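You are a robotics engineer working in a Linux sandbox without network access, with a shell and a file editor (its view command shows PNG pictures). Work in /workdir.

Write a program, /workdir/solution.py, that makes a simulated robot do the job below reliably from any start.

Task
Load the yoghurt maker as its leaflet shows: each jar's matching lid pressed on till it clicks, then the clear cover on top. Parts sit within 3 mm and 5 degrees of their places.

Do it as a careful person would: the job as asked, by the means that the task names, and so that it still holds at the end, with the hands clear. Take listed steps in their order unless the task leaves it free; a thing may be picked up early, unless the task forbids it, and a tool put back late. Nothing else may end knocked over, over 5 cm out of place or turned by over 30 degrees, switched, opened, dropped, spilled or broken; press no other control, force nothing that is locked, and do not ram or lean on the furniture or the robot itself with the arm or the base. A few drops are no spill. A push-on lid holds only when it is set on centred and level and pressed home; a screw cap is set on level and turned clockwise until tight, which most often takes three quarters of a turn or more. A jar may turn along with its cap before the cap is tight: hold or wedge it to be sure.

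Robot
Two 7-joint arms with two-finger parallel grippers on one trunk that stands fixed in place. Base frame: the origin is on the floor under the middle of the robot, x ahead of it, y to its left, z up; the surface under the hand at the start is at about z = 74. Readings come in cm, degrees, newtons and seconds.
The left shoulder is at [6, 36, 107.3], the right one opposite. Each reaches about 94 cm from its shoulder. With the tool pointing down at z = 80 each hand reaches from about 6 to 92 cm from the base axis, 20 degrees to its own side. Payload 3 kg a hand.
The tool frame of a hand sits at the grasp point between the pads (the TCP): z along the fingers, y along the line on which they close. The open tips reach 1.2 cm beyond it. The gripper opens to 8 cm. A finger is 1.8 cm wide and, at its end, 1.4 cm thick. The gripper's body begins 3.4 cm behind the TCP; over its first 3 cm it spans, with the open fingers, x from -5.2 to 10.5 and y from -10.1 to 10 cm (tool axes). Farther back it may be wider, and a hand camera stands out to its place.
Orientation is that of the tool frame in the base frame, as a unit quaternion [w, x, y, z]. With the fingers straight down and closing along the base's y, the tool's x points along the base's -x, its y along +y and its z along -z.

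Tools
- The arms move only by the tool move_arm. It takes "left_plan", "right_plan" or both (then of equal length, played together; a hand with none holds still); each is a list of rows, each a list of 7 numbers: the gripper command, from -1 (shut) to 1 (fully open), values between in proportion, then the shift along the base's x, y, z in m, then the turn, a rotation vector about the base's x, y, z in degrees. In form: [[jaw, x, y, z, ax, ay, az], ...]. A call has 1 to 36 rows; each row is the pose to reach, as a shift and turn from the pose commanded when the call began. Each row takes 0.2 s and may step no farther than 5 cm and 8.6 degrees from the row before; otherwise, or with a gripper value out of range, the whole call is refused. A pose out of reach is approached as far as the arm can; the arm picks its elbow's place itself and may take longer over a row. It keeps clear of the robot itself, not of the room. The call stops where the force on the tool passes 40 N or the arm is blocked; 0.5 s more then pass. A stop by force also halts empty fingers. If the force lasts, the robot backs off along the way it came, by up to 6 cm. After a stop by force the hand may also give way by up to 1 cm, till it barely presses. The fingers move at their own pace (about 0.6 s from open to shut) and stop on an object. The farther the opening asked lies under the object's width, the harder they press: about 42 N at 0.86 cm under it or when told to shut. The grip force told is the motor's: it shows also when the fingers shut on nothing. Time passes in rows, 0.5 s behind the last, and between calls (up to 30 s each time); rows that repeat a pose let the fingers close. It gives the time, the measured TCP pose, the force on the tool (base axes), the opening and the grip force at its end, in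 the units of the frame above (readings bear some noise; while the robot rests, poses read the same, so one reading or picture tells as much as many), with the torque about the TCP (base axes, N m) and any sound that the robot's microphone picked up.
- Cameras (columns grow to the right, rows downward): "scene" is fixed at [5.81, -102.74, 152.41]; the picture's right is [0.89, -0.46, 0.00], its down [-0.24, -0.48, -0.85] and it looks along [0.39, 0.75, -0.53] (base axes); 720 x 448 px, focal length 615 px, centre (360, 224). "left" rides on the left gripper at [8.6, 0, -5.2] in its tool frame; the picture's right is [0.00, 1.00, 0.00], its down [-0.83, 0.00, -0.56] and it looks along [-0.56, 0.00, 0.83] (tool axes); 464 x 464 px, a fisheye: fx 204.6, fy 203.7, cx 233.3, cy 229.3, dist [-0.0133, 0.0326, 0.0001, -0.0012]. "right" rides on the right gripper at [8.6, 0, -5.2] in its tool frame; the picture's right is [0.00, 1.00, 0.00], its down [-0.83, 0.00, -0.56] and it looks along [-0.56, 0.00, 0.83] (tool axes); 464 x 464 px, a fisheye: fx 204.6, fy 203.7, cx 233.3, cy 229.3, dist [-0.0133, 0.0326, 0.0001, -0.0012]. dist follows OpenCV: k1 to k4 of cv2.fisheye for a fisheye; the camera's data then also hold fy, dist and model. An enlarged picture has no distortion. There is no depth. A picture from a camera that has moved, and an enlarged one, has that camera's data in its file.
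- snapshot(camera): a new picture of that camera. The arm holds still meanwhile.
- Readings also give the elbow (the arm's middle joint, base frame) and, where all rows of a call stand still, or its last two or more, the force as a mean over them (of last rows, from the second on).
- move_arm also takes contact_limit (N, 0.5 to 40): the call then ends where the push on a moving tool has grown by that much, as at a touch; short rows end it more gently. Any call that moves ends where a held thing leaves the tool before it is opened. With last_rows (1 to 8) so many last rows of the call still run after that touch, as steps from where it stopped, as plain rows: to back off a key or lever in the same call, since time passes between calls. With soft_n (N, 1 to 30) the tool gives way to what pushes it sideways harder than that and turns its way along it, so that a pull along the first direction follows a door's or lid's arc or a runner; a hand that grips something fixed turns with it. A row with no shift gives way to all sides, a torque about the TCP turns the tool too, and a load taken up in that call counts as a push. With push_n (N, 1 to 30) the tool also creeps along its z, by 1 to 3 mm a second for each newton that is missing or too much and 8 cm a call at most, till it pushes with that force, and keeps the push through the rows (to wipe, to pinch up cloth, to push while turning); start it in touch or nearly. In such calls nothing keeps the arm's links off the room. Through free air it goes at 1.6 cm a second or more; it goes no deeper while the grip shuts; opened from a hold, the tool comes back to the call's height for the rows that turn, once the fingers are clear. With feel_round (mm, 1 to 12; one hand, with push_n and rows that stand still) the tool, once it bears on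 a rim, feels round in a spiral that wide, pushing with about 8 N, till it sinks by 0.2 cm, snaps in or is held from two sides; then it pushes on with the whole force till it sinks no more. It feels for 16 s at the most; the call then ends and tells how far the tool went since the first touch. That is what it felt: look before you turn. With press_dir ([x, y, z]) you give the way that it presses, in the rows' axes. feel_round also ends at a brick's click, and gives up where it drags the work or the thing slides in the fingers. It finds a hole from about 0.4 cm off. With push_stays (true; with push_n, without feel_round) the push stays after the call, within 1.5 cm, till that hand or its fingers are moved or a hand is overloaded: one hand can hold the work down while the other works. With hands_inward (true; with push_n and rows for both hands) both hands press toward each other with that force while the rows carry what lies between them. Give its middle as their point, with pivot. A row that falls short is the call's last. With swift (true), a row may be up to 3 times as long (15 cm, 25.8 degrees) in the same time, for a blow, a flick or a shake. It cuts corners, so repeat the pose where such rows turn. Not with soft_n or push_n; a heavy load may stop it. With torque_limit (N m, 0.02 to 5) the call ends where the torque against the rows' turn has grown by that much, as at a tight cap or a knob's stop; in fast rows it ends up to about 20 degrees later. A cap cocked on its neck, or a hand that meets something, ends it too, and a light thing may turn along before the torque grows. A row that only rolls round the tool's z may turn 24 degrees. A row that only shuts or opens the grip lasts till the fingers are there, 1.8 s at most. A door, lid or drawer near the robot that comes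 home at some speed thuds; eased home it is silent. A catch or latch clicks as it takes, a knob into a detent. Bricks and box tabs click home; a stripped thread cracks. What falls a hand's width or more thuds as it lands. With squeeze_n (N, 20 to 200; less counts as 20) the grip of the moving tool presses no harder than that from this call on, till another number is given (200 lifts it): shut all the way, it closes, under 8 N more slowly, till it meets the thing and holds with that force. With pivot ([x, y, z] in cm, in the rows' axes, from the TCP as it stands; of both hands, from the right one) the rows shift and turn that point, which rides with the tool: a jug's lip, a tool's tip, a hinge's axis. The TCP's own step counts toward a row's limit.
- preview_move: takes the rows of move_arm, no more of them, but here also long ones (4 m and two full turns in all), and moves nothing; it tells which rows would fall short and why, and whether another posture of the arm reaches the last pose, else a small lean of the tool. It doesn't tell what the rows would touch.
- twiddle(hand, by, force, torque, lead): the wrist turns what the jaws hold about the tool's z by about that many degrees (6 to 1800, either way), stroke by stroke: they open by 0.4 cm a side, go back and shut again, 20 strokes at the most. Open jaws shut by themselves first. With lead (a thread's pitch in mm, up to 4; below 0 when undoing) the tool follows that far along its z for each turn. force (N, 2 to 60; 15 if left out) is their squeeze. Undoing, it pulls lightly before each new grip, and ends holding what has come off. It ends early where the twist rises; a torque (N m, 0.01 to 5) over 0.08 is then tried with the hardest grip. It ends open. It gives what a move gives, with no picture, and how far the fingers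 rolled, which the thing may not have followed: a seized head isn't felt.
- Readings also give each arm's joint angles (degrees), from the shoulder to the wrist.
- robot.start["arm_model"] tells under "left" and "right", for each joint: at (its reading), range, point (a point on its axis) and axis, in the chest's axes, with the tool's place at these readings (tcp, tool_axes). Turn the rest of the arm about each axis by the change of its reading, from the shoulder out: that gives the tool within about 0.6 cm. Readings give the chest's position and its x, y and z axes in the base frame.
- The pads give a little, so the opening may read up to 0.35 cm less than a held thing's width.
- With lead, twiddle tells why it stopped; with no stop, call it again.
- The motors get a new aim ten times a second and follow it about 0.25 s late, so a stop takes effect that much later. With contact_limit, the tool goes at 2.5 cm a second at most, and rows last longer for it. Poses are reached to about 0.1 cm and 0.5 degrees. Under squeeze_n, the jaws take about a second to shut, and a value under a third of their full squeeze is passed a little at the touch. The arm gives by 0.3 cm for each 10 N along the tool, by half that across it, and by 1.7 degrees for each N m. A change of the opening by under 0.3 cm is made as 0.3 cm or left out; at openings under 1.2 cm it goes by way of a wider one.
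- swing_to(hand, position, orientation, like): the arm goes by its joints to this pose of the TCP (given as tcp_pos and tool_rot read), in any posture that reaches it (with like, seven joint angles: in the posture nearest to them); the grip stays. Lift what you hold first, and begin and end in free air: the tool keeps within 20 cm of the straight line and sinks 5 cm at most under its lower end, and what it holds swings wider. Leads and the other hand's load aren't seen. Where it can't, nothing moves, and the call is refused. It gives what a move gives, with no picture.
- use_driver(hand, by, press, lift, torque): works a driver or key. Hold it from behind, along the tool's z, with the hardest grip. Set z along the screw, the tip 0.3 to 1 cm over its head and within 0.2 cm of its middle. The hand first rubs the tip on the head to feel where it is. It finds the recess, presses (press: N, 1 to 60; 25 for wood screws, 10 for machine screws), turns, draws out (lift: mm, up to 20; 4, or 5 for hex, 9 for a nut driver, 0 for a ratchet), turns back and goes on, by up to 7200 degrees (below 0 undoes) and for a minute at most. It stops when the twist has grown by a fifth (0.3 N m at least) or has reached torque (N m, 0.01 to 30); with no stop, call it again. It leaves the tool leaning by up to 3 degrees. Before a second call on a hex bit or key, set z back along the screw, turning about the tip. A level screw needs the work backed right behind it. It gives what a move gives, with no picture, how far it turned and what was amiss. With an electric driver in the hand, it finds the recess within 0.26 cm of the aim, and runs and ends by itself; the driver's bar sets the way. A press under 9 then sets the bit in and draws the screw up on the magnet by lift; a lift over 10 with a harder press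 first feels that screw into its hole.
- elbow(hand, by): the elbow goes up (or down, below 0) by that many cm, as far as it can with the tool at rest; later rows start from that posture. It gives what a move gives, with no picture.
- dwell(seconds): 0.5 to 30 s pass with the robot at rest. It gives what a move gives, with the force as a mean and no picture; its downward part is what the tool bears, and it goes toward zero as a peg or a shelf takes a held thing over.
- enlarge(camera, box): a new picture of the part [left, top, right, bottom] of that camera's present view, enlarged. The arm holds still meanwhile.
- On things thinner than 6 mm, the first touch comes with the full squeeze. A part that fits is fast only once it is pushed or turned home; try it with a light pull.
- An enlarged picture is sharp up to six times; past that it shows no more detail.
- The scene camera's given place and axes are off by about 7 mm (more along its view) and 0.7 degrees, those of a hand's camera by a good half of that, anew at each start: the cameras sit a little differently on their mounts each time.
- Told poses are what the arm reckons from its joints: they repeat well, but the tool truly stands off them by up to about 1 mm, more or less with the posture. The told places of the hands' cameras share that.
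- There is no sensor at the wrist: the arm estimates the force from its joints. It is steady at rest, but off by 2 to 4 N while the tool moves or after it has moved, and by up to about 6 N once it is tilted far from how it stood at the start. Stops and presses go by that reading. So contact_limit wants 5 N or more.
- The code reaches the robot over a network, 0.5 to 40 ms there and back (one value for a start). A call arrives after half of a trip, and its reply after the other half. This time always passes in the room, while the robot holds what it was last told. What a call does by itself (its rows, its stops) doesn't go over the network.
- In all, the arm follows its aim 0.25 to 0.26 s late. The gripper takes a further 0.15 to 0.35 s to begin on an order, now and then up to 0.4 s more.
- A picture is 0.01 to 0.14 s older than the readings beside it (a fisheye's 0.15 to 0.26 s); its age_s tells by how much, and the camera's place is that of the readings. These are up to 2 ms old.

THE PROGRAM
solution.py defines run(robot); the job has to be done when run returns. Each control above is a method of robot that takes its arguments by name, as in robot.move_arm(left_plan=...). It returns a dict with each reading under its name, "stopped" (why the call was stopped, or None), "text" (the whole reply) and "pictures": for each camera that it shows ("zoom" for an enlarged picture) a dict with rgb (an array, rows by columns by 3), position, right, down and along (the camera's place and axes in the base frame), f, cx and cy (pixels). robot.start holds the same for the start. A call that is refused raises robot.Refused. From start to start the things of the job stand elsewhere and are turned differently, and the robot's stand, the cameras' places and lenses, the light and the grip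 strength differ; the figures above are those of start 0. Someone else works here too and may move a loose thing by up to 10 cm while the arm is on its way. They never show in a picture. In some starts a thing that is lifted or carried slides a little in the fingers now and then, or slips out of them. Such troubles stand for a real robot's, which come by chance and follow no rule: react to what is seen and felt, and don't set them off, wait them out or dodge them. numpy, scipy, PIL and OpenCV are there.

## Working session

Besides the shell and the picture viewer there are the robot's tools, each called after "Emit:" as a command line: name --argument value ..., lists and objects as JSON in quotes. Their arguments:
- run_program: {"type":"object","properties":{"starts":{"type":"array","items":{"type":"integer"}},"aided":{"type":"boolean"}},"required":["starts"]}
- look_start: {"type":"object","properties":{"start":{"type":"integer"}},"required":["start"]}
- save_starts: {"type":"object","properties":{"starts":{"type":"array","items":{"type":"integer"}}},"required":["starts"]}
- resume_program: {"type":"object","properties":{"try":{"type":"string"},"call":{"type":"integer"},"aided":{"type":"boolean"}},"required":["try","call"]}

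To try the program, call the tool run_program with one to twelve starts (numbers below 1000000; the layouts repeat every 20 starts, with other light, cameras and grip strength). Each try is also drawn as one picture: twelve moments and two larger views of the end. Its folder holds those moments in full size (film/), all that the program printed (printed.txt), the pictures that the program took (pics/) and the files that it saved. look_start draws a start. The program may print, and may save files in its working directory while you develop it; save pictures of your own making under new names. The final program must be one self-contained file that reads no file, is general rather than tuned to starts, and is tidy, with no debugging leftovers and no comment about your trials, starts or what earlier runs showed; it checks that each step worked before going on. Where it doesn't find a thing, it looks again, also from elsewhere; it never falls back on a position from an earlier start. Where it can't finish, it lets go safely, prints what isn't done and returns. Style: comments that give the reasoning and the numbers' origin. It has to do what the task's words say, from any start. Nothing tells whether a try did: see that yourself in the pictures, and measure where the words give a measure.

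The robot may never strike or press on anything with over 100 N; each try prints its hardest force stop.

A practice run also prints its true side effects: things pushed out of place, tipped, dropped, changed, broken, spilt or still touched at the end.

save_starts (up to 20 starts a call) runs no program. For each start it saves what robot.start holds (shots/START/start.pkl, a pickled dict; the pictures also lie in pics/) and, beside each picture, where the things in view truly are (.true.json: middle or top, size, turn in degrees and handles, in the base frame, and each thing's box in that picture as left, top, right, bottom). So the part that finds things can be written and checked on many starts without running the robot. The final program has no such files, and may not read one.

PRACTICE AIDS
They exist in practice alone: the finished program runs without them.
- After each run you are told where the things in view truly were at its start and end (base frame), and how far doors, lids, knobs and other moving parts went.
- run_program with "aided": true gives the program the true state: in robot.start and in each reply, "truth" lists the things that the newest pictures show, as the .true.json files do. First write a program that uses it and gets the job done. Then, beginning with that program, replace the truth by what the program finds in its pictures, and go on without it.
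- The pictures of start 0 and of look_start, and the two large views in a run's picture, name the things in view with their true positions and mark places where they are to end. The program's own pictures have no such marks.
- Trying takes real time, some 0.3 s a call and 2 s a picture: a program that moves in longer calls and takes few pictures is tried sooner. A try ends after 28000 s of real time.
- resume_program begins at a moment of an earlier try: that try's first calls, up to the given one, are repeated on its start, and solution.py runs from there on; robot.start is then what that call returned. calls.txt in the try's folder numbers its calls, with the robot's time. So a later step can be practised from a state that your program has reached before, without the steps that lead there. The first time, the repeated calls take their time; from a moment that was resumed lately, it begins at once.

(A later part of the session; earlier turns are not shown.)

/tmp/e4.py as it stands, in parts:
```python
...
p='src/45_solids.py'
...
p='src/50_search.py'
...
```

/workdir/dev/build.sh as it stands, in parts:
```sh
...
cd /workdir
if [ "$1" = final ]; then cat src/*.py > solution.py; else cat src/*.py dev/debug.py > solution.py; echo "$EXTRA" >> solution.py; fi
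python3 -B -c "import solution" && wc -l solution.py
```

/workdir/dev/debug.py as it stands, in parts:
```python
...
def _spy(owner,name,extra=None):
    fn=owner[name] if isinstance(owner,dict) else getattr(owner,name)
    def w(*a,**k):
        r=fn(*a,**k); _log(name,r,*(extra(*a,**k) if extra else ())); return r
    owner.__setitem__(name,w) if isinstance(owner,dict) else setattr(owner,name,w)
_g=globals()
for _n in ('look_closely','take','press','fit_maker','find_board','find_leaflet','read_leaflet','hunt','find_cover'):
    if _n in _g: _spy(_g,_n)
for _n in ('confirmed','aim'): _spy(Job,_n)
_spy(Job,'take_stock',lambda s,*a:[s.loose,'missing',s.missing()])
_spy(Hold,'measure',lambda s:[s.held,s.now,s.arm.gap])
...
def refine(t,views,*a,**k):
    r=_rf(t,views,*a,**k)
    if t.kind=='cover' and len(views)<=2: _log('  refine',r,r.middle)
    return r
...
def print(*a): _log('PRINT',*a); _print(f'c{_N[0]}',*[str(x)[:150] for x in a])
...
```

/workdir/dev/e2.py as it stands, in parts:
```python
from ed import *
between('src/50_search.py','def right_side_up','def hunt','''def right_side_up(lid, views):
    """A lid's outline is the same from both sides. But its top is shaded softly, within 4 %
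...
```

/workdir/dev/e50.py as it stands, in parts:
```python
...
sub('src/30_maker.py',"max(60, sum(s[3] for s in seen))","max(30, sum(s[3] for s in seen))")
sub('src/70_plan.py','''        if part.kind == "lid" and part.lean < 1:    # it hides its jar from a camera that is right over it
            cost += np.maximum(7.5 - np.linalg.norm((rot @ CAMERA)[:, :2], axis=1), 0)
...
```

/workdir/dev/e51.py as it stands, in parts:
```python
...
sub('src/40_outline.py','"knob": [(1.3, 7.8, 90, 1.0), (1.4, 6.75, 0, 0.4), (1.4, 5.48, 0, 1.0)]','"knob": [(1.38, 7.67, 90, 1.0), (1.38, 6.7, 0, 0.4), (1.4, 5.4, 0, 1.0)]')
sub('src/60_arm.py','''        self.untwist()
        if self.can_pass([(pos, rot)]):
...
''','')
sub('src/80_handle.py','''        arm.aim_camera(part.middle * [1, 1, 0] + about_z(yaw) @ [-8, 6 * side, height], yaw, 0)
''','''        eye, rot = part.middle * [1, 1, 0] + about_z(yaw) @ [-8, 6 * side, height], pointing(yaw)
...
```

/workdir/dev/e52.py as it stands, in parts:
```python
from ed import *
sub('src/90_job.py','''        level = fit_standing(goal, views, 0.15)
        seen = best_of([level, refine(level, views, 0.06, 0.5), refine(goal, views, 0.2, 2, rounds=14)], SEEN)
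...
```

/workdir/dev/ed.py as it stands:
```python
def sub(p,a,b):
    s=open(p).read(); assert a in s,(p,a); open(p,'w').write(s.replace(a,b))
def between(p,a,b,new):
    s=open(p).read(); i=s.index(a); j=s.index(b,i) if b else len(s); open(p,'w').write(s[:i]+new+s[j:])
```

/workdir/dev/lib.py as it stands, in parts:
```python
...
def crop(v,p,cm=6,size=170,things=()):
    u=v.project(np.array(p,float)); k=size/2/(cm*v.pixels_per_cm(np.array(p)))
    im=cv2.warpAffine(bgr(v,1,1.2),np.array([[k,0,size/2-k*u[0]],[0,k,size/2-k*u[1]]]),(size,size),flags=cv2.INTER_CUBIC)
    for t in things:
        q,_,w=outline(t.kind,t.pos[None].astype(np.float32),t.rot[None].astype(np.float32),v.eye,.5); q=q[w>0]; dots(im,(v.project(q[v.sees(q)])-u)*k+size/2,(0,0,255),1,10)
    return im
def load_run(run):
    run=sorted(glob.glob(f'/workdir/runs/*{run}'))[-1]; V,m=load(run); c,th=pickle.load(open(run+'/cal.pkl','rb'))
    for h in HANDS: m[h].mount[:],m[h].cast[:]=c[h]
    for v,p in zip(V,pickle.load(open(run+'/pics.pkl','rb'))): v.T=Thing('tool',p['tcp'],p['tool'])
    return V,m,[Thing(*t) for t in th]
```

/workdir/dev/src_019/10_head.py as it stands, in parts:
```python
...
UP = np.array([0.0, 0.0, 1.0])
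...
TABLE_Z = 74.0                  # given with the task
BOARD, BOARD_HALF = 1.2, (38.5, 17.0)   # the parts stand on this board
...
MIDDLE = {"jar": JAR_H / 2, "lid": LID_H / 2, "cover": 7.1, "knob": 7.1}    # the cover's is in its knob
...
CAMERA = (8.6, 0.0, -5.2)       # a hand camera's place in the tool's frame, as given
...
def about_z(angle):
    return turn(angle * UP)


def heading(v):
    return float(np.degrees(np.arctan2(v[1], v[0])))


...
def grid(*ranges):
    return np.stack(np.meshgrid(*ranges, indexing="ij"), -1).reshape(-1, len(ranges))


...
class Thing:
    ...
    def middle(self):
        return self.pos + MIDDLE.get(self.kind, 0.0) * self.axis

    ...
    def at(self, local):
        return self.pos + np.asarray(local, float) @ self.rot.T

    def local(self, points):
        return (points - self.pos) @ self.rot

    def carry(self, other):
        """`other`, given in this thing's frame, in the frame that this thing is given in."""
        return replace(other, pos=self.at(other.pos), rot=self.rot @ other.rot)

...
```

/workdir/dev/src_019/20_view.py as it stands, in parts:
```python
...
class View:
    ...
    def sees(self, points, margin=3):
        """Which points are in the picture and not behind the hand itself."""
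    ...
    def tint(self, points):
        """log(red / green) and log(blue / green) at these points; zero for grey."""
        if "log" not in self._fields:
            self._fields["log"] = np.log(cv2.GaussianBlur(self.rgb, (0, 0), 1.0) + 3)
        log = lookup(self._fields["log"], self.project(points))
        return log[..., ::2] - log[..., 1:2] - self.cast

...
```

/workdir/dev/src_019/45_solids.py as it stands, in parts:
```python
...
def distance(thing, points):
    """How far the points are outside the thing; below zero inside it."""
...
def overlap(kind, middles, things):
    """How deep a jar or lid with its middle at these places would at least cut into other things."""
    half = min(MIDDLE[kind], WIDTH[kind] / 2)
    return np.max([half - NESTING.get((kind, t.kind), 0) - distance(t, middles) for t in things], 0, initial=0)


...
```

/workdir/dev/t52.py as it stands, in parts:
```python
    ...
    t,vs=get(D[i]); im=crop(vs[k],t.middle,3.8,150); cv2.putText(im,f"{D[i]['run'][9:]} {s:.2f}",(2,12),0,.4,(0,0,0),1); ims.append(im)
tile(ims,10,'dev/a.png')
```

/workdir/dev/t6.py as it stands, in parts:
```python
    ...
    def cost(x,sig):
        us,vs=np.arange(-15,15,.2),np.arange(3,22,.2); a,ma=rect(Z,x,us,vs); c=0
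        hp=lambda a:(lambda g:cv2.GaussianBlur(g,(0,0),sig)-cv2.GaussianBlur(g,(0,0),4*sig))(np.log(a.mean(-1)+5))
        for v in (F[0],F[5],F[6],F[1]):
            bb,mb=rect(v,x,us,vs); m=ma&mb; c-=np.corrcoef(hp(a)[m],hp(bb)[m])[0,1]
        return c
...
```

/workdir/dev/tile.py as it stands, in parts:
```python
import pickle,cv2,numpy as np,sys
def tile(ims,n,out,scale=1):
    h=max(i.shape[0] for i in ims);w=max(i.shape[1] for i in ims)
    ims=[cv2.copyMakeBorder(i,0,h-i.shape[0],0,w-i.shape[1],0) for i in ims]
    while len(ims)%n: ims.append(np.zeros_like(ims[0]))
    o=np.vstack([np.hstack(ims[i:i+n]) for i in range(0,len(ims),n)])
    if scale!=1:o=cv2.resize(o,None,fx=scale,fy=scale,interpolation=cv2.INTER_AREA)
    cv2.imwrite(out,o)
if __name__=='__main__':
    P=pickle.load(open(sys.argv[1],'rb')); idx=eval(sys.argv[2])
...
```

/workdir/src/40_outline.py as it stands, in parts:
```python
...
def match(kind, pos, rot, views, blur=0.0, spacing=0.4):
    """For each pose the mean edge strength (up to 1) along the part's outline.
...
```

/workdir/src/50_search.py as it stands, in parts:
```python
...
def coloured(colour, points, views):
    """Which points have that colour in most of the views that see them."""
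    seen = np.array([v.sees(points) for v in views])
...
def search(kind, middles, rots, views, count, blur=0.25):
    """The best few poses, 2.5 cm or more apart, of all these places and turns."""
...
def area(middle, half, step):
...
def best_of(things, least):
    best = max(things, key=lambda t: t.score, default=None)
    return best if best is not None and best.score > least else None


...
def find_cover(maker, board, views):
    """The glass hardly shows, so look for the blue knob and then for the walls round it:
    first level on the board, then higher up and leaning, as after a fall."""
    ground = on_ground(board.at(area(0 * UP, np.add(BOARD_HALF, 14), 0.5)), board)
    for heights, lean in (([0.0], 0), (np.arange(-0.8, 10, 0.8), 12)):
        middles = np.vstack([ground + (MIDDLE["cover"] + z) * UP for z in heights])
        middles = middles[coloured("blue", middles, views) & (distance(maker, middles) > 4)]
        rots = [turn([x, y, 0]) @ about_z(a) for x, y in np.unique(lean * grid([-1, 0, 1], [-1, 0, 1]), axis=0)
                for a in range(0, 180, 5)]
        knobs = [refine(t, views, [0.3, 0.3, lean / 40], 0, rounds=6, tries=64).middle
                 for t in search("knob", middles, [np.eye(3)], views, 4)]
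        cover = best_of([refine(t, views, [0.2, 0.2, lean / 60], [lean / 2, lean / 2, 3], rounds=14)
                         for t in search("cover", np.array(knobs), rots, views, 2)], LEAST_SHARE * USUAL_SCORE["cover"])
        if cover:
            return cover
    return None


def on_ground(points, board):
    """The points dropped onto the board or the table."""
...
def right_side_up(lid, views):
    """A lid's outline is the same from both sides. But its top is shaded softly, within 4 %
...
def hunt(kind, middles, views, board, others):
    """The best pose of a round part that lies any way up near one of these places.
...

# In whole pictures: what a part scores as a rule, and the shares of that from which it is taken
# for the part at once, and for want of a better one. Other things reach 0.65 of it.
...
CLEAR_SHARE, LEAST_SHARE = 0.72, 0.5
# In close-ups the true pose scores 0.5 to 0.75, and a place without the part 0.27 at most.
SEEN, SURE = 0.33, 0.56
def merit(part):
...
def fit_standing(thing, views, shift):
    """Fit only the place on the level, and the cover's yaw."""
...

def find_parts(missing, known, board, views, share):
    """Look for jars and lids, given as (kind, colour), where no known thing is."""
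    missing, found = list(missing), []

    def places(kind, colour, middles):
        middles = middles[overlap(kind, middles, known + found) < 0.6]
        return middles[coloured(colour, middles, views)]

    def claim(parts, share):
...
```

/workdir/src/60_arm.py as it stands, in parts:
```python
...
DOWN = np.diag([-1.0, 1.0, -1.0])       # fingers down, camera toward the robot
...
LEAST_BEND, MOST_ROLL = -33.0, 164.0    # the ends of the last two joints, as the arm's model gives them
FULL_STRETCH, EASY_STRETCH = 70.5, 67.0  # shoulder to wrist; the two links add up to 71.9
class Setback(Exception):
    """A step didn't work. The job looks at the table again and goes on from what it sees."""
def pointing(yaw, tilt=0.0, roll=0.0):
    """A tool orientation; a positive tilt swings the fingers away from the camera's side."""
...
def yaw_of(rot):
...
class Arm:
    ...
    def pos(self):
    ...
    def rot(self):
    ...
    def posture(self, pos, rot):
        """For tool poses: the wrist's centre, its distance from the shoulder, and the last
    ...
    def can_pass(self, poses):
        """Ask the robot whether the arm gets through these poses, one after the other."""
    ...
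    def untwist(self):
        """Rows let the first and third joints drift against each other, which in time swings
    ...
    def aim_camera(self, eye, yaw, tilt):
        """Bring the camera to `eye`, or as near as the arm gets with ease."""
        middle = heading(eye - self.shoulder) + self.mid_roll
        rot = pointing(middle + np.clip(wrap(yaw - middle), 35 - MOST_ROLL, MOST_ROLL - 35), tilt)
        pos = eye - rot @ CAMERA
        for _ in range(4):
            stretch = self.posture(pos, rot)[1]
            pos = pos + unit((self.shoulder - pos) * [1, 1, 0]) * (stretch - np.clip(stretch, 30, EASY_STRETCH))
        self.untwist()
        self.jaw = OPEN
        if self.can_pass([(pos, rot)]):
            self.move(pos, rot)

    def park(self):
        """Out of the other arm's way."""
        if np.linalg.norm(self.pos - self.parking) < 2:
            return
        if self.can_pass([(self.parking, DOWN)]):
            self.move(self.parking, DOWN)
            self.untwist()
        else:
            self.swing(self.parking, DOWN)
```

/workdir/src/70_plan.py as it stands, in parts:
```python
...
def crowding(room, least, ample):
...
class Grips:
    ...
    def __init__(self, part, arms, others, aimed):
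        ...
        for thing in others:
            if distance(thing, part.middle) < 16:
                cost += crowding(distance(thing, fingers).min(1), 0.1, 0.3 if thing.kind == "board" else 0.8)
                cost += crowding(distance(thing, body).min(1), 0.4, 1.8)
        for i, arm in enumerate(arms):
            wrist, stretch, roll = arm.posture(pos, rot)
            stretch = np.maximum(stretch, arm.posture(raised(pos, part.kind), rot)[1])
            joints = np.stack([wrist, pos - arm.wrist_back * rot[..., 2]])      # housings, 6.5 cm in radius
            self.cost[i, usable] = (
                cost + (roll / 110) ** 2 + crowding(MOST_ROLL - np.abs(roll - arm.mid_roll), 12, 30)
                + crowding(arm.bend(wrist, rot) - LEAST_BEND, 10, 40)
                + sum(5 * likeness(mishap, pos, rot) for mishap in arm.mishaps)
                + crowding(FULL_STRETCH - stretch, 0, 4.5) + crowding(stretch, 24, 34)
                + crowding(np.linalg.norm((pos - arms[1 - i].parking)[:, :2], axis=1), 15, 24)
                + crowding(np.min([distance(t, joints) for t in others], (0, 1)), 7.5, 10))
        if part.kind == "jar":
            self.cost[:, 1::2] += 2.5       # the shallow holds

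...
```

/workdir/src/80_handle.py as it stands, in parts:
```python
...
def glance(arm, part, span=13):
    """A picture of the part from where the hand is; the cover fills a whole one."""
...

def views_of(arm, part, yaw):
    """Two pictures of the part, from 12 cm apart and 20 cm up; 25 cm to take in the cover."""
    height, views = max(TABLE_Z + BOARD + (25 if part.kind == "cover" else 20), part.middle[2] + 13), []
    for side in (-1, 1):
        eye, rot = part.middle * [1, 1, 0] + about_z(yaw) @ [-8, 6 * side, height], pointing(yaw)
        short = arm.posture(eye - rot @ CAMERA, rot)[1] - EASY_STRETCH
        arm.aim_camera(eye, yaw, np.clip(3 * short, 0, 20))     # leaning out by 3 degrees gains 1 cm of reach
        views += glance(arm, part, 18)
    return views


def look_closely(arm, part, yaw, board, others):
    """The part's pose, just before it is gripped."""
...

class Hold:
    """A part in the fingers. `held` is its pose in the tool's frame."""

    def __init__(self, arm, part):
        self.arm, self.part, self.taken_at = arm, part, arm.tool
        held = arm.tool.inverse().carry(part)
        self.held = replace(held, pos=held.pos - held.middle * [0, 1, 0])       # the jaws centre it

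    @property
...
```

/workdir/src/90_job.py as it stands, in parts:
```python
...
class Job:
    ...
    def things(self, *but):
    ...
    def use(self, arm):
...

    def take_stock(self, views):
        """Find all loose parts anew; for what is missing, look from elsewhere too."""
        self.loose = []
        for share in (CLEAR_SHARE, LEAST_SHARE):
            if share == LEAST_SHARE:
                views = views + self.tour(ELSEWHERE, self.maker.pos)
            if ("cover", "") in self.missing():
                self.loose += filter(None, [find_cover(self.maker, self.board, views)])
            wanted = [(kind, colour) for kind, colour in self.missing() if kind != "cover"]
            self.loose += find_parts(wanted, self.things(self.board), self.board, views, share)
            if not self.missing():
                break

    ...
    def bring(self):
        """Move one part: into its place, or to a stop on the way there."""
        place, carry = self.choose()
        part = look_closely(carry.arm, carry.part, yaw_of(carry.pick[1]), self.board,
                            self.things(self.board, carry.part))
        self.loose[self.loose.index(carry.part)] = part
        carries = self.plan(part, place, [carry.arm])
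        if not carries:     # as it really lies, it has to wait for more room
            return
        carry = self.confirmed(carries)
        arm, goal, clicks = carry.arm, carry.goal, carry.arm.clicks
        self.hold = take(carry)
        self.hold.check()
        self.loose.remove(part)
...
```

```bash
cd /workdir && cat > dev/e3.py <<'EOF'
from ed import *
sub('src/60_arm.py','''            return
        if self.can_pass([(self.parking, DOWN)]):''','''            return
        self.untwist()
        if self.can_pass([(self.parking, DOWN)]):''')
sub('src/70_plan.py','''            self.cost[i, usable] = (
                cost + (roll / 110) ** 2 + crowding(MOST_ROLL - np.abs(roll - arm.mid_roll), 12, 30)
''','''            # Far across the chest, the arm has to swing its elbow out round the robot's own head.
            across = np.degrees(np.arctan2(*((wrist - arm.shoulder) * [1, -arm.sign, 1]).T[1::-1]))
            self.cost[i, usable] = (
                cost + (roll / 110) ** 2 + crowding(MOST_ROLL - np.abs(roll - arm.mid_roll), 12, 30)
                + (np.maximum(across - 50, 0) / 8) ** 2
''')
sub('src/70_plan.py','''            across = np.degrees(np.arctan2(*((wrist - arm.shoulder) * [1, -arm.sign, 1]).T[1::-1]))
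''','''            across = np.degrees(np.arctan2(arm.sign * (arm.shoulder[1] - wrist[:, 1]), wrist[:, 0] - arm.shoulder[0]))
''')
EOF
PYTHONPATH=dev python3 dev/e3.py; grep -E "PRINT|take_stock|confirmed|look_closely|heard" runs/020_start203/log.txt | cut -c1-330 | head -50
```

```text
c89 p24 t127 take_stock None [<cover [ 70.98 -23.45  75.2 ] lean 0.0 yaw 94.5 s0.61>, <white jar [64.29 34.19 75.2 ] lean 0.0 yaw 0.0 s0.54>, <pink lid [45.64 26.08 75.2 ] lean 0.0 yaw 0.0 s0.76>, <pink jar [54.86 33.63 75.2 ] lean 0.0 yaw 0.0 s0.58>, <white lid [ 53.66 -13.09  75.2 ] lean 0.0 yaw 0.0 s0.74>, <pink lid [ 50.28 -
c90 p24 t127 confirmed <carry right pink jar [66.49 15.7  79.4 ] [30. 15.  0.] -> [78.62 -2.83 81.63] [60. 15.  0.] c1.4>
c96 p26 t162 look_closely <pink jar [66.45 15.79 75.2 ] lean 0.0 yaw 0.0 s0.64>
c97 p26 t162 confirmed <carry right pink jar [66.45 15.79 79.4 ] [40. 15. -0.] -> [78.62 -2.83 81.63] [60. 15.  0.] c1.4>
c101 p27 t168 PRINT Looking again: the pink jar isn't where it was
c184 p49 t290 take_stock None [<cover [ 71.   -23.47  75.2 ] lean 0.0 yaw 94.5 s0.61>, <white jar [64.3 34.2 75.2] lean 0.0 yaw 0.0 s0.55>, <pink lid [45.66 26.09 75.2 ] lean 0.0 yaw 0.0 s0.76>, <pink jar [54.86 33.68 75.2 ] lean 0.0 yaw 0.0 s0.58>, <white lid [ 53.7  -13.08  75.2 ] lean 0.0 yaw 0.0 s0.72>, <pink lid [ 50.29 -22
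c188 p49 t325 confirmed <carry left pink jar [73.86 13.2  79.4 ] [-50.  20.   0.] -> [78.63 -2.82 81.63] [-40.  20.  -0.] c1.7>
c194 p51 t331 look_closely <pink jar [73.86 13.24 75.2 ] lean 0.0 yaw 0.0 s0.67>
c195 p51 t331 confirmed <carry left pink jar [73.86 13.24 79.4 ] [-50.  20.   0.] -> [78.63 -2.82 81.63] [-40.  20.  -0.] c1.7>
c203 p52 t346 PRINT Looking again: stopped in row 7 (left hand): the held thing left the tool; the commanded pose is now the measured one
c285 p74 t466 take_stock None [<cover [ 70.99 -23.45  75.2 ] lean 0.0 yaw 94.5 s0.62>, <white jar [64.29 34.2  75.2 ] lean 0.0 yaw 0.0 s0.54>, <pink lid [45.65 26.08 75.2 ] lean 0.0 yaw 0.0 s0.76>, <pink jar [54.84 33.62 75.2 ] lean 0.0 yaw 0.0 s0.57>, <pink lid [ 50.26 -22.97  75.2 ] lean 0.0 yaw 0.0 s0.73>, <white lid [ 53.7  
c286 p74 t466 confirmed <carry right pink jar [77.79 -0.08 83.45] [25. 16. -2.] -> [78.61 -2.81 81.63] [60. 15.  0.] c1.5>
c292 p76 t500 look_closely <pink jar [77.77 -0.09 79.27] lean 0.5 yaw -77.6 s0.53>
c293 p76 t500 confirmed <carry right pink jar [77.76 -0.06 83.47] [23. 15. -0.] -> [78.61 -2.81 81.63] [60. 15.  0.] c1.4>
c313 p80 t541 confirmed <carry left white jar [63.03  3.42 81.12] [-121.   46.    5.] -> [58.53 19.63 78.25] [ 90. -50.   0.] c32.7>
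c319 p82 t549 PRINT Looking again: the white jar isn't where it was
c399 p104 t669 take_stock None [<cover [ 70.99 -23.45  75.2 ] lean 0.0 yaw 94.4 s0.62>, <white jar [64.3  34.22 75.2 ] lean 0.0 yaw 0.0 s0.54>, <pink lid [45.63 26.08 75.2 ] lean 0.0 yaw 0.0 s0.76>, <pink jar [54.85 33.66 75.2 ] lean 0.0 yaw 0.0 s0.58>, <pink lid [ 50.28 -22.97  75.2 ] lean 0.0 yaw 0.0 s0.73>, <white lid [ 53.7 
c403 p104 t704 confirmed <carry left pink jar [54.85 33.66 79.4 ] [-40.  10.  -0.] -> [77.73  4.62 81.63] [-50.  10.   0.] c1.5>
c409 p106 t709 look_closely <pink jar [54.92 33.66 75.2 ] lean 0.0 yaw 0.0 s0.66>
c410 p106 t709 confirmed <carry left pink jar [54.92 33.66 79.4 ] [-40.  10.  -0.] -> [77.73  4.62 81.63] [-50.  10.   0.] c1.5>
c428 p110 t740 confirmed <carry left white jar [64.3  34.22 79.4 ] [0. 5. 0.] -> [71.17 -3.69 81.63] [-20.   5.   0.] c1.0>
c435 p112 t750 look_closely <white jar [64.31 34.22 75.2 ] lean 0.0 yaw 0.0 s0.59>
c436 p112 t750 confirmed <carry left white jar [64.31 34.22 79.4 ] [0. 5. 0.] -> [71.17 -3.69 81.63] [-20.   5.   0.] c1.0>
c454 p116 t781 confirmed <carry left white jar [82.8  18.56 77.65] [10.  9.  0.] -> [59.39 29.72 77.91] [-45. -10.  -0.] c20.2>
c460 p118 t788 look_closely <white jar [79.44 17.98 76.39] lean 71.2 yaw -15.7 s0.58>
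c461 p118 t788 confirmed <carry left white jar [82.75 18.56 77.66] [10.  9.  0.] -> [59.39 29.72 77.91] [-45. -10.  -0.] c20.2>
c468 p119 t803 PRINT Looking again: stopped in row 5 (left hand): the held thing left the tool; the commanded pose is now the measured one
c552 p141 t926 take_stock None [<cover [ 71.01 -23.44  75.2 ] lean 0.0 yaw 94.5 s0.61>, <pink lid [45.66 26.09 75.2 ] lean 0.0 yaw 0.0 s0.75>, <pink lid [ 50.28 -22.96  75.2 ] lean 0.0 yaw 0.0 s0.72>, <white lid [ 53.71 -13.07  75.2 ] lean 0.0 yaw 0.0 s0.72>, <white lid [45.3  11.92 75.2 ] lean 0.0 yaw 0.0 s0.69>] missing [[jar,
c552 p141 t926 PRINT Looking again: no jar that is due was found where it can be gripped
c636 p163 t1078 take_stock None [<cover [ 71.01 -23.45  75.2 ] lean 0.0 yaw 94.5 s0.60>, <pink lid [45.62 26.05 75.2 ] lean 0.0 yaw 0.0 s0.73>, <white lid [ 53.7  -13.09  75.2 ] lean 0.0 yaw 0.0 s0.70>, <pink lid [ 50.28 -23.    75.2 ] lean 0.0 yaw 0.0 s0.70>, <white lid [45.26 11.89 75.2 ] lean 0.0 yaw 0.0 s0.68>] missing [[jar
c636 p163 t1078 PRINT Looking again: no jar that is due was found where it can be gripped
c720 p185 t1230 take_stock None [<cover [ 71.   -23.46  75.2 ] lean 0.0 yaw 94.5 s0.61>, <pink lid [45.67 26.06 75.2 ] lean 0.0 yaw 0.0 s0.76>, <pink lid [ 50.28 -22.97  75.2 ] lean 0.0 yaw 0.0 s0.73>, <white lid [ 53.7  -13.06  75.2 ] lean 0.0 yaw 0.0 s0.72>, <white lid [45.31 11.92 75.2 ] lean 0.0 yaw 0.0 s0.68>] missing [[jar
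c720 p185 t1230 PRINT Looking again: no jar that is due was found where it can be gripped
c804 p207 t1382 take_stock None [<cover [ 70.99 -23.44  75.2 ] lean 0.0 yaw 94.5 s0.61>, <pink lid [45.67 26.08 75.2 ] lean 0.0 yaw 0.0 s0.76>, <pink lid [ 50.29 -22.97  75.2 ] lean 0.0 yaw 0.0 s0.73>, <white lid [ 53.71 -13.08  75.2 ] lean 0.0 yaw 0.0 s0.73>, <white lid [45.32 11.91 75.2 ] lean 0.0 yaw 0.0 s0.69>, <white jar [6
c806 p207 t1382 confirmed <carry right white jar [62.41  3.32 81.12] [-41.  43.  -4.] -> [49.86  0.49 78.2 ] [135. -55.   0.] c38.4>
c812 p209 t1416 PRINT Looking again: the white jar isn't where it was
c897 p231 t1541 take_stock None [<cover [ 71.   -23.44  75.2 ] lean 0.0 yaw 94.5 s0.61>, <pink lid [45.67 26.07 75.2 ] lean 0.0 yaw 0.0 s0.76>, <pink lid [ 50.29 -22.96  75.2 ] lean 0.0 yaw 0.0 s0.73>, <white lid [ 53.7  -13.07  75.2 ] lean 0.0 yaw 0.0 s0.72>, <white lid [45.31 11.92 75.2 ] lean 0.0 yaw 0.0 s0.68>] missing [[jar
c897 p231 t1541 PRINT Looking again: no jar that is due was found where it can be gripped
c981 p253 t1692 take_stock None [<cover [ 70.99 -23.45  75.2 ] lean 0.0 yaw 94.5 s0.61>, <pink lid [45.67 26.08 75.2 ] lean 0.0 yaw 0.0 s0.76>, <pink lid [ 50.28 -22.96  75.2 ] lean 0.0 yaw 0.0 s0.73>, <white lid [ 53.7  -13.07  75.2 ] lean 0.0 yaw 0.0 s0.72>, <white lid [45.3  11.92 75.2 ] lean 0.0 yaw 0.0 s0.68>] missing [[jar
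c981 p253 t1692 PRINT Looking again: no jar that is due was found where it can be gripped
c984 p253 t1728 PRINT Not done: the white jar isn't in its place; the white jar isn't in its place; the white jar isn't in its place; the white lid isn't in its place; the white lid isn't in its place; the white lid isn't in its place; the white lid isn't in its place; the pink lid isn't in its place; the pink lid isn't in its p
```

View /workdir/runs/020_start203/film.png

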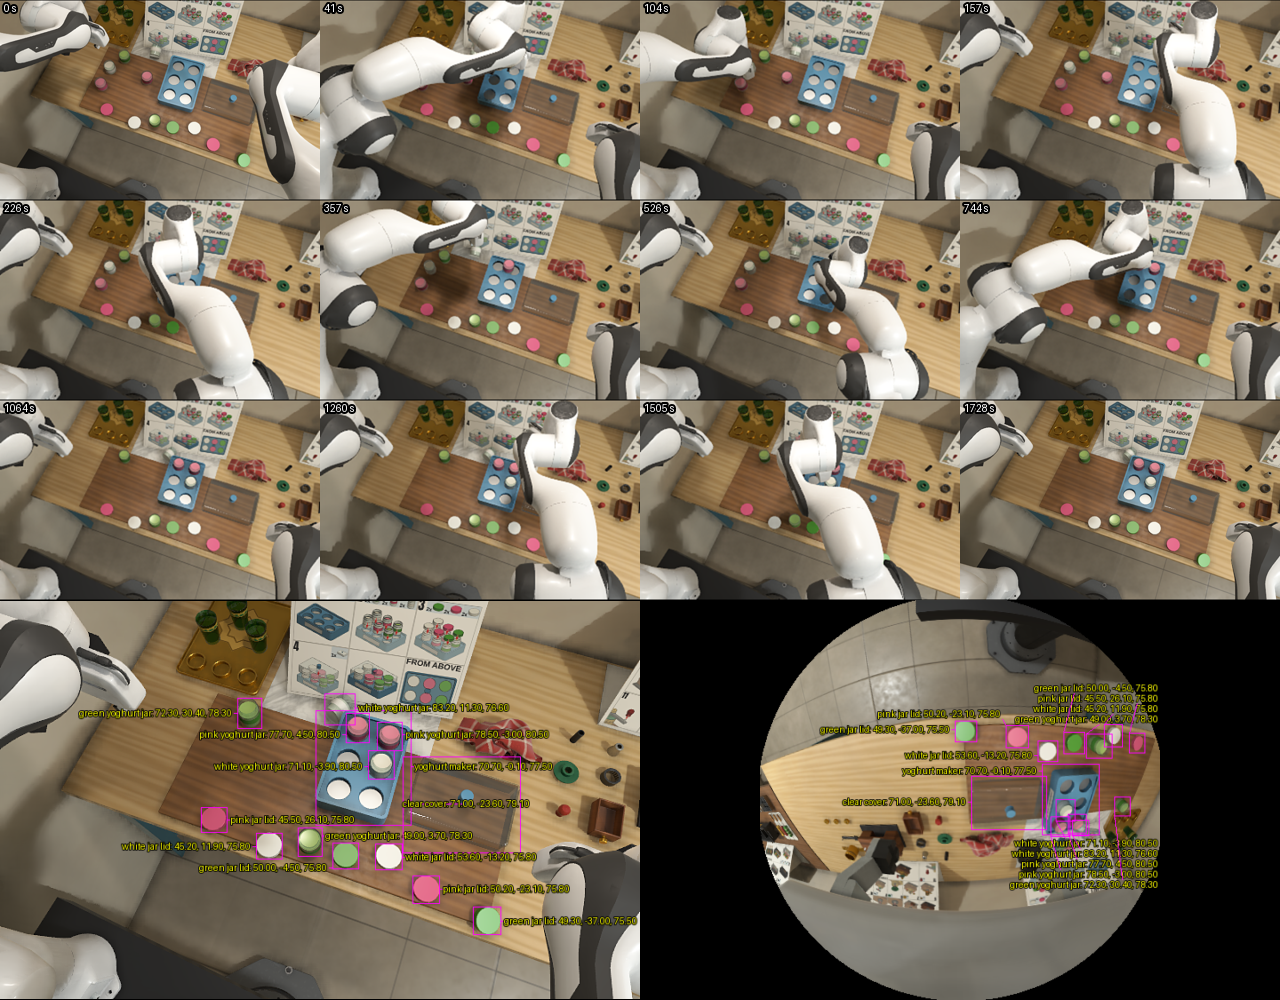

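```bash
cd /workdir && cat > dev/t55.py <<'EOF'
from lib import *
V,m,F=load_run('020_start203'); maker,board,leaf=F
vs=V[119:141]; p=np.array([83.2,11.3,76.6])
t=hunt('jar',p+grid(*[[-1.1,0,1.1]]*3),vs,board,[maker,leaf]); print(t.middle,t.lean,t.score,heading(t.axis))
t2=hunt('jar',p+grid(*[[-1.1,0,1.1]]*3),vs[:14],board,[maker,leaf]); print(t2.middle,t2.lean,t2.score)
print(coloured('white',p[None],vs),[ (int(v.sees(p[None])[0]),v.tint(p[None])[0]) for v in vs])
ims=[]
for v in vs:
    im=crop(v,p,7,190,[t]); cv2.putText(im,f"{match('jar',t.pos[None],t.rot[None],[v])[0]:.2f}",(2,12),0,.45,(0,0,255),1); ims.append(im)
tile(ims,8,'dev/a.png')
EOF
python3 dev/t55.py; grep hunt runs/020_start203/log.txt | sed -n '14,30p'
```

```text
[83.35 11.39 76.55] 90.87564249030156 0.24454490591633427 -17.62841717059964
[83.31 11.35 76.61] 90.44041611015084 0.2583217532145994
[ True] [(0, array([-0.01, -0.05])), (1, array([-0.04, -0.07])), (1, array([-0.03, -0.06])), (1, array([-0.04, -0.05])), (1, array([-0.05, -0.07])), (1, array([0.36, 0.09])), (1, array([0.36, 0.06])), (0, array([ 0.08, -0.12])), (1, array([-0.18,  0.06])), (1, array([-0.07, -0.06])), (1, array([-0.04, -0.06])), (1, array([0.08, 0.14])), (1, array([ 0.01, -0.04])), (1, array([-0.04, -0.06])), (0, array([-0.01, -0.1 ])), (1, array([ 0.01, -0.14])), (1, array([-0.03, -0.09])), (1, array([-0.04, -0.03])), (0, array([-0.01, -0.01])), (0, array([ 0.03, -0.07])), (1, array([-0.08,  0.06])), (1, array([-0.13,  0.08]))]
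c89 p24 t127 hunt <lid [79.04 -2.88 79.1 ] lean 25.4 yaw 174.4 s0.37>
c89 p24 t127 hunt <jar [79.87 17.11 79.06] lean 123.4 yaw -132.0 s0.25>
c89 p24 t127 hunt <jar [63.55 -6.14 82.09] lean 150.7 yaw -100.8 s0.24>
c89 p24 t127 hunt <jar [79.87 17.11 79.06] lean 123.4 yaw -132.0 s0.25>
c89 p24 t127 hunt <jar [63.55 -6.14 82.09] lean 150.7 yaw -100.8 s0.24>
c89 p24 t127 hunt <jar [79.87 17.11 79.06] lean 123.4 yaw -132.0 s0.25>
c89 p24 t127 hunt <jar [63.55 -6.14 82.09] lean 150.7 yaw -100.8 s0.24>
c154 p41 t226 hunt <lid [ 53.64 -13.32  75.86] lean 20.4 yaw 51.4 s0.56>
c154 p41 t226 hunt <lid [79.1  -2.94 79.08] lean 27.9 yaw -172.6 s0.41>
c154 p41 t226 hunt <lid [ 53.64 -13.32  75.86] lean 20.4 yaw 51.4 s0.56>
c154 p41 t226 hunt <lid [79.1  -2.94 79.08] lean 27.9 yaw -172.6 s0.41>
c154 p41 t226 hunt <jar [41.92 28.41 76.52] lean 61.9 yaw -142.6 s0.31>
c154 p41 t226 hunt <jar [77.1  -2.74 82.32] lean 151.8 yaw 165.5 s0.29>
c154 p41 t226 hunt <jar [41.92 28.41 76.52] lean 61.9 yaw -142.6 s0.31>
c154 p41 t226 hunt <jar [77.1  -2.74 82.32] lean 151.8 yaw 165.5 s0.29>
c154 p41 t226 hunt <jar [41.92 28.41 76.52] lean 61.9 yaw -142.6 s0.31>
c154 p41 t226 hunt <jar [77.1  -2.74 82.32] lean 151.8 yaw 165.5 s0.29>
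```

View /workdir/dev/a.png

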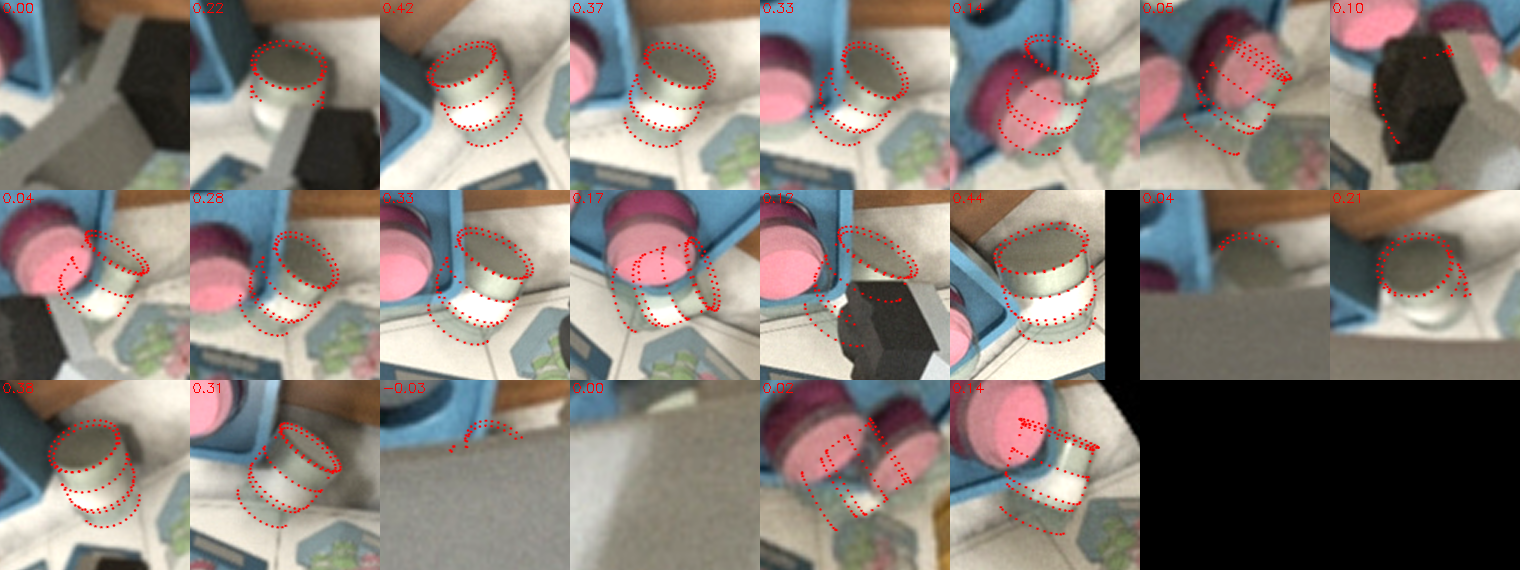

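```bash
cd /workdir && grep -h "look_closely" runs/01[6-9]*/log.txt runs/020*/log.txt | python3 -c "
import sys,re,collections,numpy as np
d=collections.defaultdict(list)
for l in sys.stdin:
    m=re.search(r'<(.*?) \[.*lean ([\d.]+).* s([\d.]+)>',l); d[m[1],float(m[2])>5].append(float(m[3]))
for k,v in sorted(d.items()): print(k,len(v),np.percentile(v,[0,5,50,100]).round(2))
"
cat > dev/e4.py <<'EOF'
from ed import *
between('src/50_search.py','def find_parts',None,'''def find_parts(missing, known, board, views, inspect, share):
    """Look for jars and lids, given as (kind, colour), where no known thing is.
    `inspect` fits a doubtful guess to new close-ups of it."""
    missing, found = list(missing), []

    def places(kind, colour, middles, tried=()):
        middles = middles[overlap(kind, middles, [*known, *found, *tried]) < 0.6]
        return middles[coloured(colour, middles, views)]

    def claim(parts, share):
        """One kind can pass for the other at a lower score, so the best matches get their room first."""
        for part in sorted(parts, key=merit, reverse=True):
            if (merit(part) > share and (part.kind, part.colour) in missing
                    and len(places(part.kind, part.colour, part.middle[None]))):
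                missing.remove((part.kind, part.colour))
                found.append(part)

    # Most parts stand level on the board or beside it.
    ground = on_ground(board.at(area(0 * UP, np.add(BOARD_HALF, 14), 0.6)), board)
    claim([replace(fit_standing(t, views, 0.3), colour=colour) for kind, colour in sorted(set(missing))
           for t in search(kind, places(kind, colour, ground + MIDDLE[kind] * UP), [np.eye(3)], views, 3)],
          CLEAR_SHARE)

    # The rest is tipped over, or lies on top of the maker, the cover or another part.
    ground = on_ground(board.at(area(0 * UP, np.add(BOARD_HALF, 18), 1.1)), board)
    above = np.vstack([ground + z * UP for z in np.arange(4.2, 12.1, 1.3)])
    above = above[np.min([distance(t, above - 3 * UP) for t in known + found if t.kind != "leaflet"], 0) < 0.5]
    for kind, colour in sorted(set(missing), reverse=True):
        tried = []
        while (kind, colour) in missing and len(tried) < 4:
            guess = best_of([hunt(kind, places(kind, colour, middles, tried), views, board, known + found + tried)
                             for middles in (ground + (2.9 if kind == "jar" else 1.5) * UP, above)], 0.1)
            if not guess:
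                break
            guess.colour = colour
            tried.append(guess if merit(guess) > CLEAR_SHARE else inspect(guess))
            claim(tried, CLEAR_SHARE)
        claim(tried, share)
    return found
''')
sub('src/50_search.py','best = max(things, key=lambda t: t.score, default=None)','best = max(filter(None, things), key=lambda t: t.score, default=None)')
sub('src/50_search.py','''for t in search("cover", np.array(knobs), rots, views, 2)], LEAST_SHARE * USUAL_SCORE["cover"])''','''for t in search("cover", np.array(knobs), rots, views, 2)], USUAL_SCORE["cover"] / 2)''')
between('src/50_search.py','# In whole pictures: what a part','# In close-ups the true','''# What a part scores as a rule, and the shares of that from which it is taken for the part
# at once, and after close-ups for want of a better one. Other things seldom reach the latter.
USUAL_SCORE = {"jar": 0.62, "white jar": 0.54, "lid": 0.8, "cover": 0.6}
CLEAR_SHARE, LEAST_SHARE = 0.72, 0.62
''')
between('src/80_handle.py','def views_of','class Hold','''def views_of(arm, part, yaw, over=None):
    """Two pictures of the part, from 12 cm apart near the point `over`. That is as a rule
    right over the part and 20 cm up; 25 cm to take in the cover."""
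    if over is None:
        height = max(TABLE_Z + BOARD + (25 if part.kind == "cover" else 20), part.middle[2] + 13)
        over = np.append(part.middle[:2], height)
    views = []
    for side in (-1, 1):
        eye, rot = over + about_z(yaw) @ [-8, 6 * side, 0], pointing(yaw)
        short = arm.posture(eye - rot @ CAMERA, rot)[1] - EASY_STRETCH
        arm.aim_camera(eye, yaw, np.clip(3 * short, 0, 20))     # leaning out by 3 degrees gains 1 cm of reach
        views += glance(arm, part, 18)
    return views


def fit_closely(part, views, board, others):
    """The part's pose from close-ups. It scores zero if they don't show its colour there."""
    if not any(coloured(part.colour or "blue", part.middle[None], [view])[0] for view in views):
        return replace(part, score=0.0)
    level = about_z(heading(part.rot[:, 0]))
    standing = fit_standing(replace(part, pos=on_ground(part.middle, board), rot=level), views, 0.25)
    free = refine(part, views, 0.2, 3)
    if part.kind != "cover" and (standing.score < SURE or part.lean > 5):
        near = part.middle + grid(*[[-1.1, 0, 1.1]] * 3)
        free = best_of([free, replace(hunt(part.kind, near, views, board, others), colour=part.colour)], -np.inf)
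    # A free fit always gains a little, but is less sure than one that stands on the known level.
    seen = standing if standing.score > free.score - 0.08 else free
    return right_side_up(seen, views) if part.kind == "lid" else seen


''')
sub('src/90_job.py','''        part = look_closely(carry.arm, carry.part, yaw_of(carry.pick[1]), self.board,
                            self.things(self.board, carry.part))
''','''        part = fit_closely(carry.part, views_of(carry.arm, carry.part, yaw_of(carry.pick[1])),
                           self.board, self.things(self.board, carry.part))
        if part.score < SEEN:
            raise Setback(f"the {part.name} isn't where it was")
''')
sub('src/90_job.py','''    def take_stock(self, views):''','''    def inspect(self, guess):
        """Close-ups tell a part from clutter. They are taken from high over the board,
        since tall things may stand beside it."""
        arm = min(self.arms, key=lambda arm: np.linalg.norm(arm.shoulder - guess.pos))
        self.use(arm)
        over = self.board.at([*np.clip(self.board.local(guess.middle)[:2], np.negative(BOARD_HALF), BOARD_HALF), 28])
        return fit_closely(guess, views_of(arm, guess, 0, over), self.board, self.things(self.board))

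    def take_stock(self, views):''')
sub('src/90_job.py','self.board, views, share)','self.board, views, self.inspect, share)')
sub('dev/debug.py',"'look_closely',","'fit_closely',")
sub('dev/debug.py',"for _n in ('confirmed','aim'): _spy(Job,_n)","for _n in ('confirmed','aim'): _spy(Job,_n)\n_spy(Job,'inspect',lambda s,g:['from',g])")
EOF
PYTHONPATH=dev python3 dev/e4.py; EXTRA="" dev/build.sh
```

```text
('cover', False) 45 [0.52 0.61 0.69 0.8 ]
('cover', True) 2 [0.62 0.62 0.64 0.66]
('green jar', False) 121 [0.56 0.6  0.66 0.74]
('green jar', True) 11 [0.49 0.51 0.63 0.66]
('green lid', False) 82 [0.66 0.67 0.71 0.75]
('green lid', True) 19 [0.61 0.62 0.72 0.79]
('pink jar', False) 126 [0.53 0.59 0.66 0.74]
('pink jar', True) 9 [0.53 0.54 0.63 0.76]
('pink lid', False) 99 [0.62 0.66 0.7  0.76]
('pink lid', True) 6 [0.56 0.59 0.72 0.75]
('white jar', False) 118 [0.52 0.56 0.63 0.74]
('white jar', True) 25 [0.49 0.52 0.66 0.72]
('white lid', False) 97 [0.61 0.63 0.7  0.79]
('white lid', True) 6 [0.54 0.58 0.7  0.79]
1704 solution.py
```

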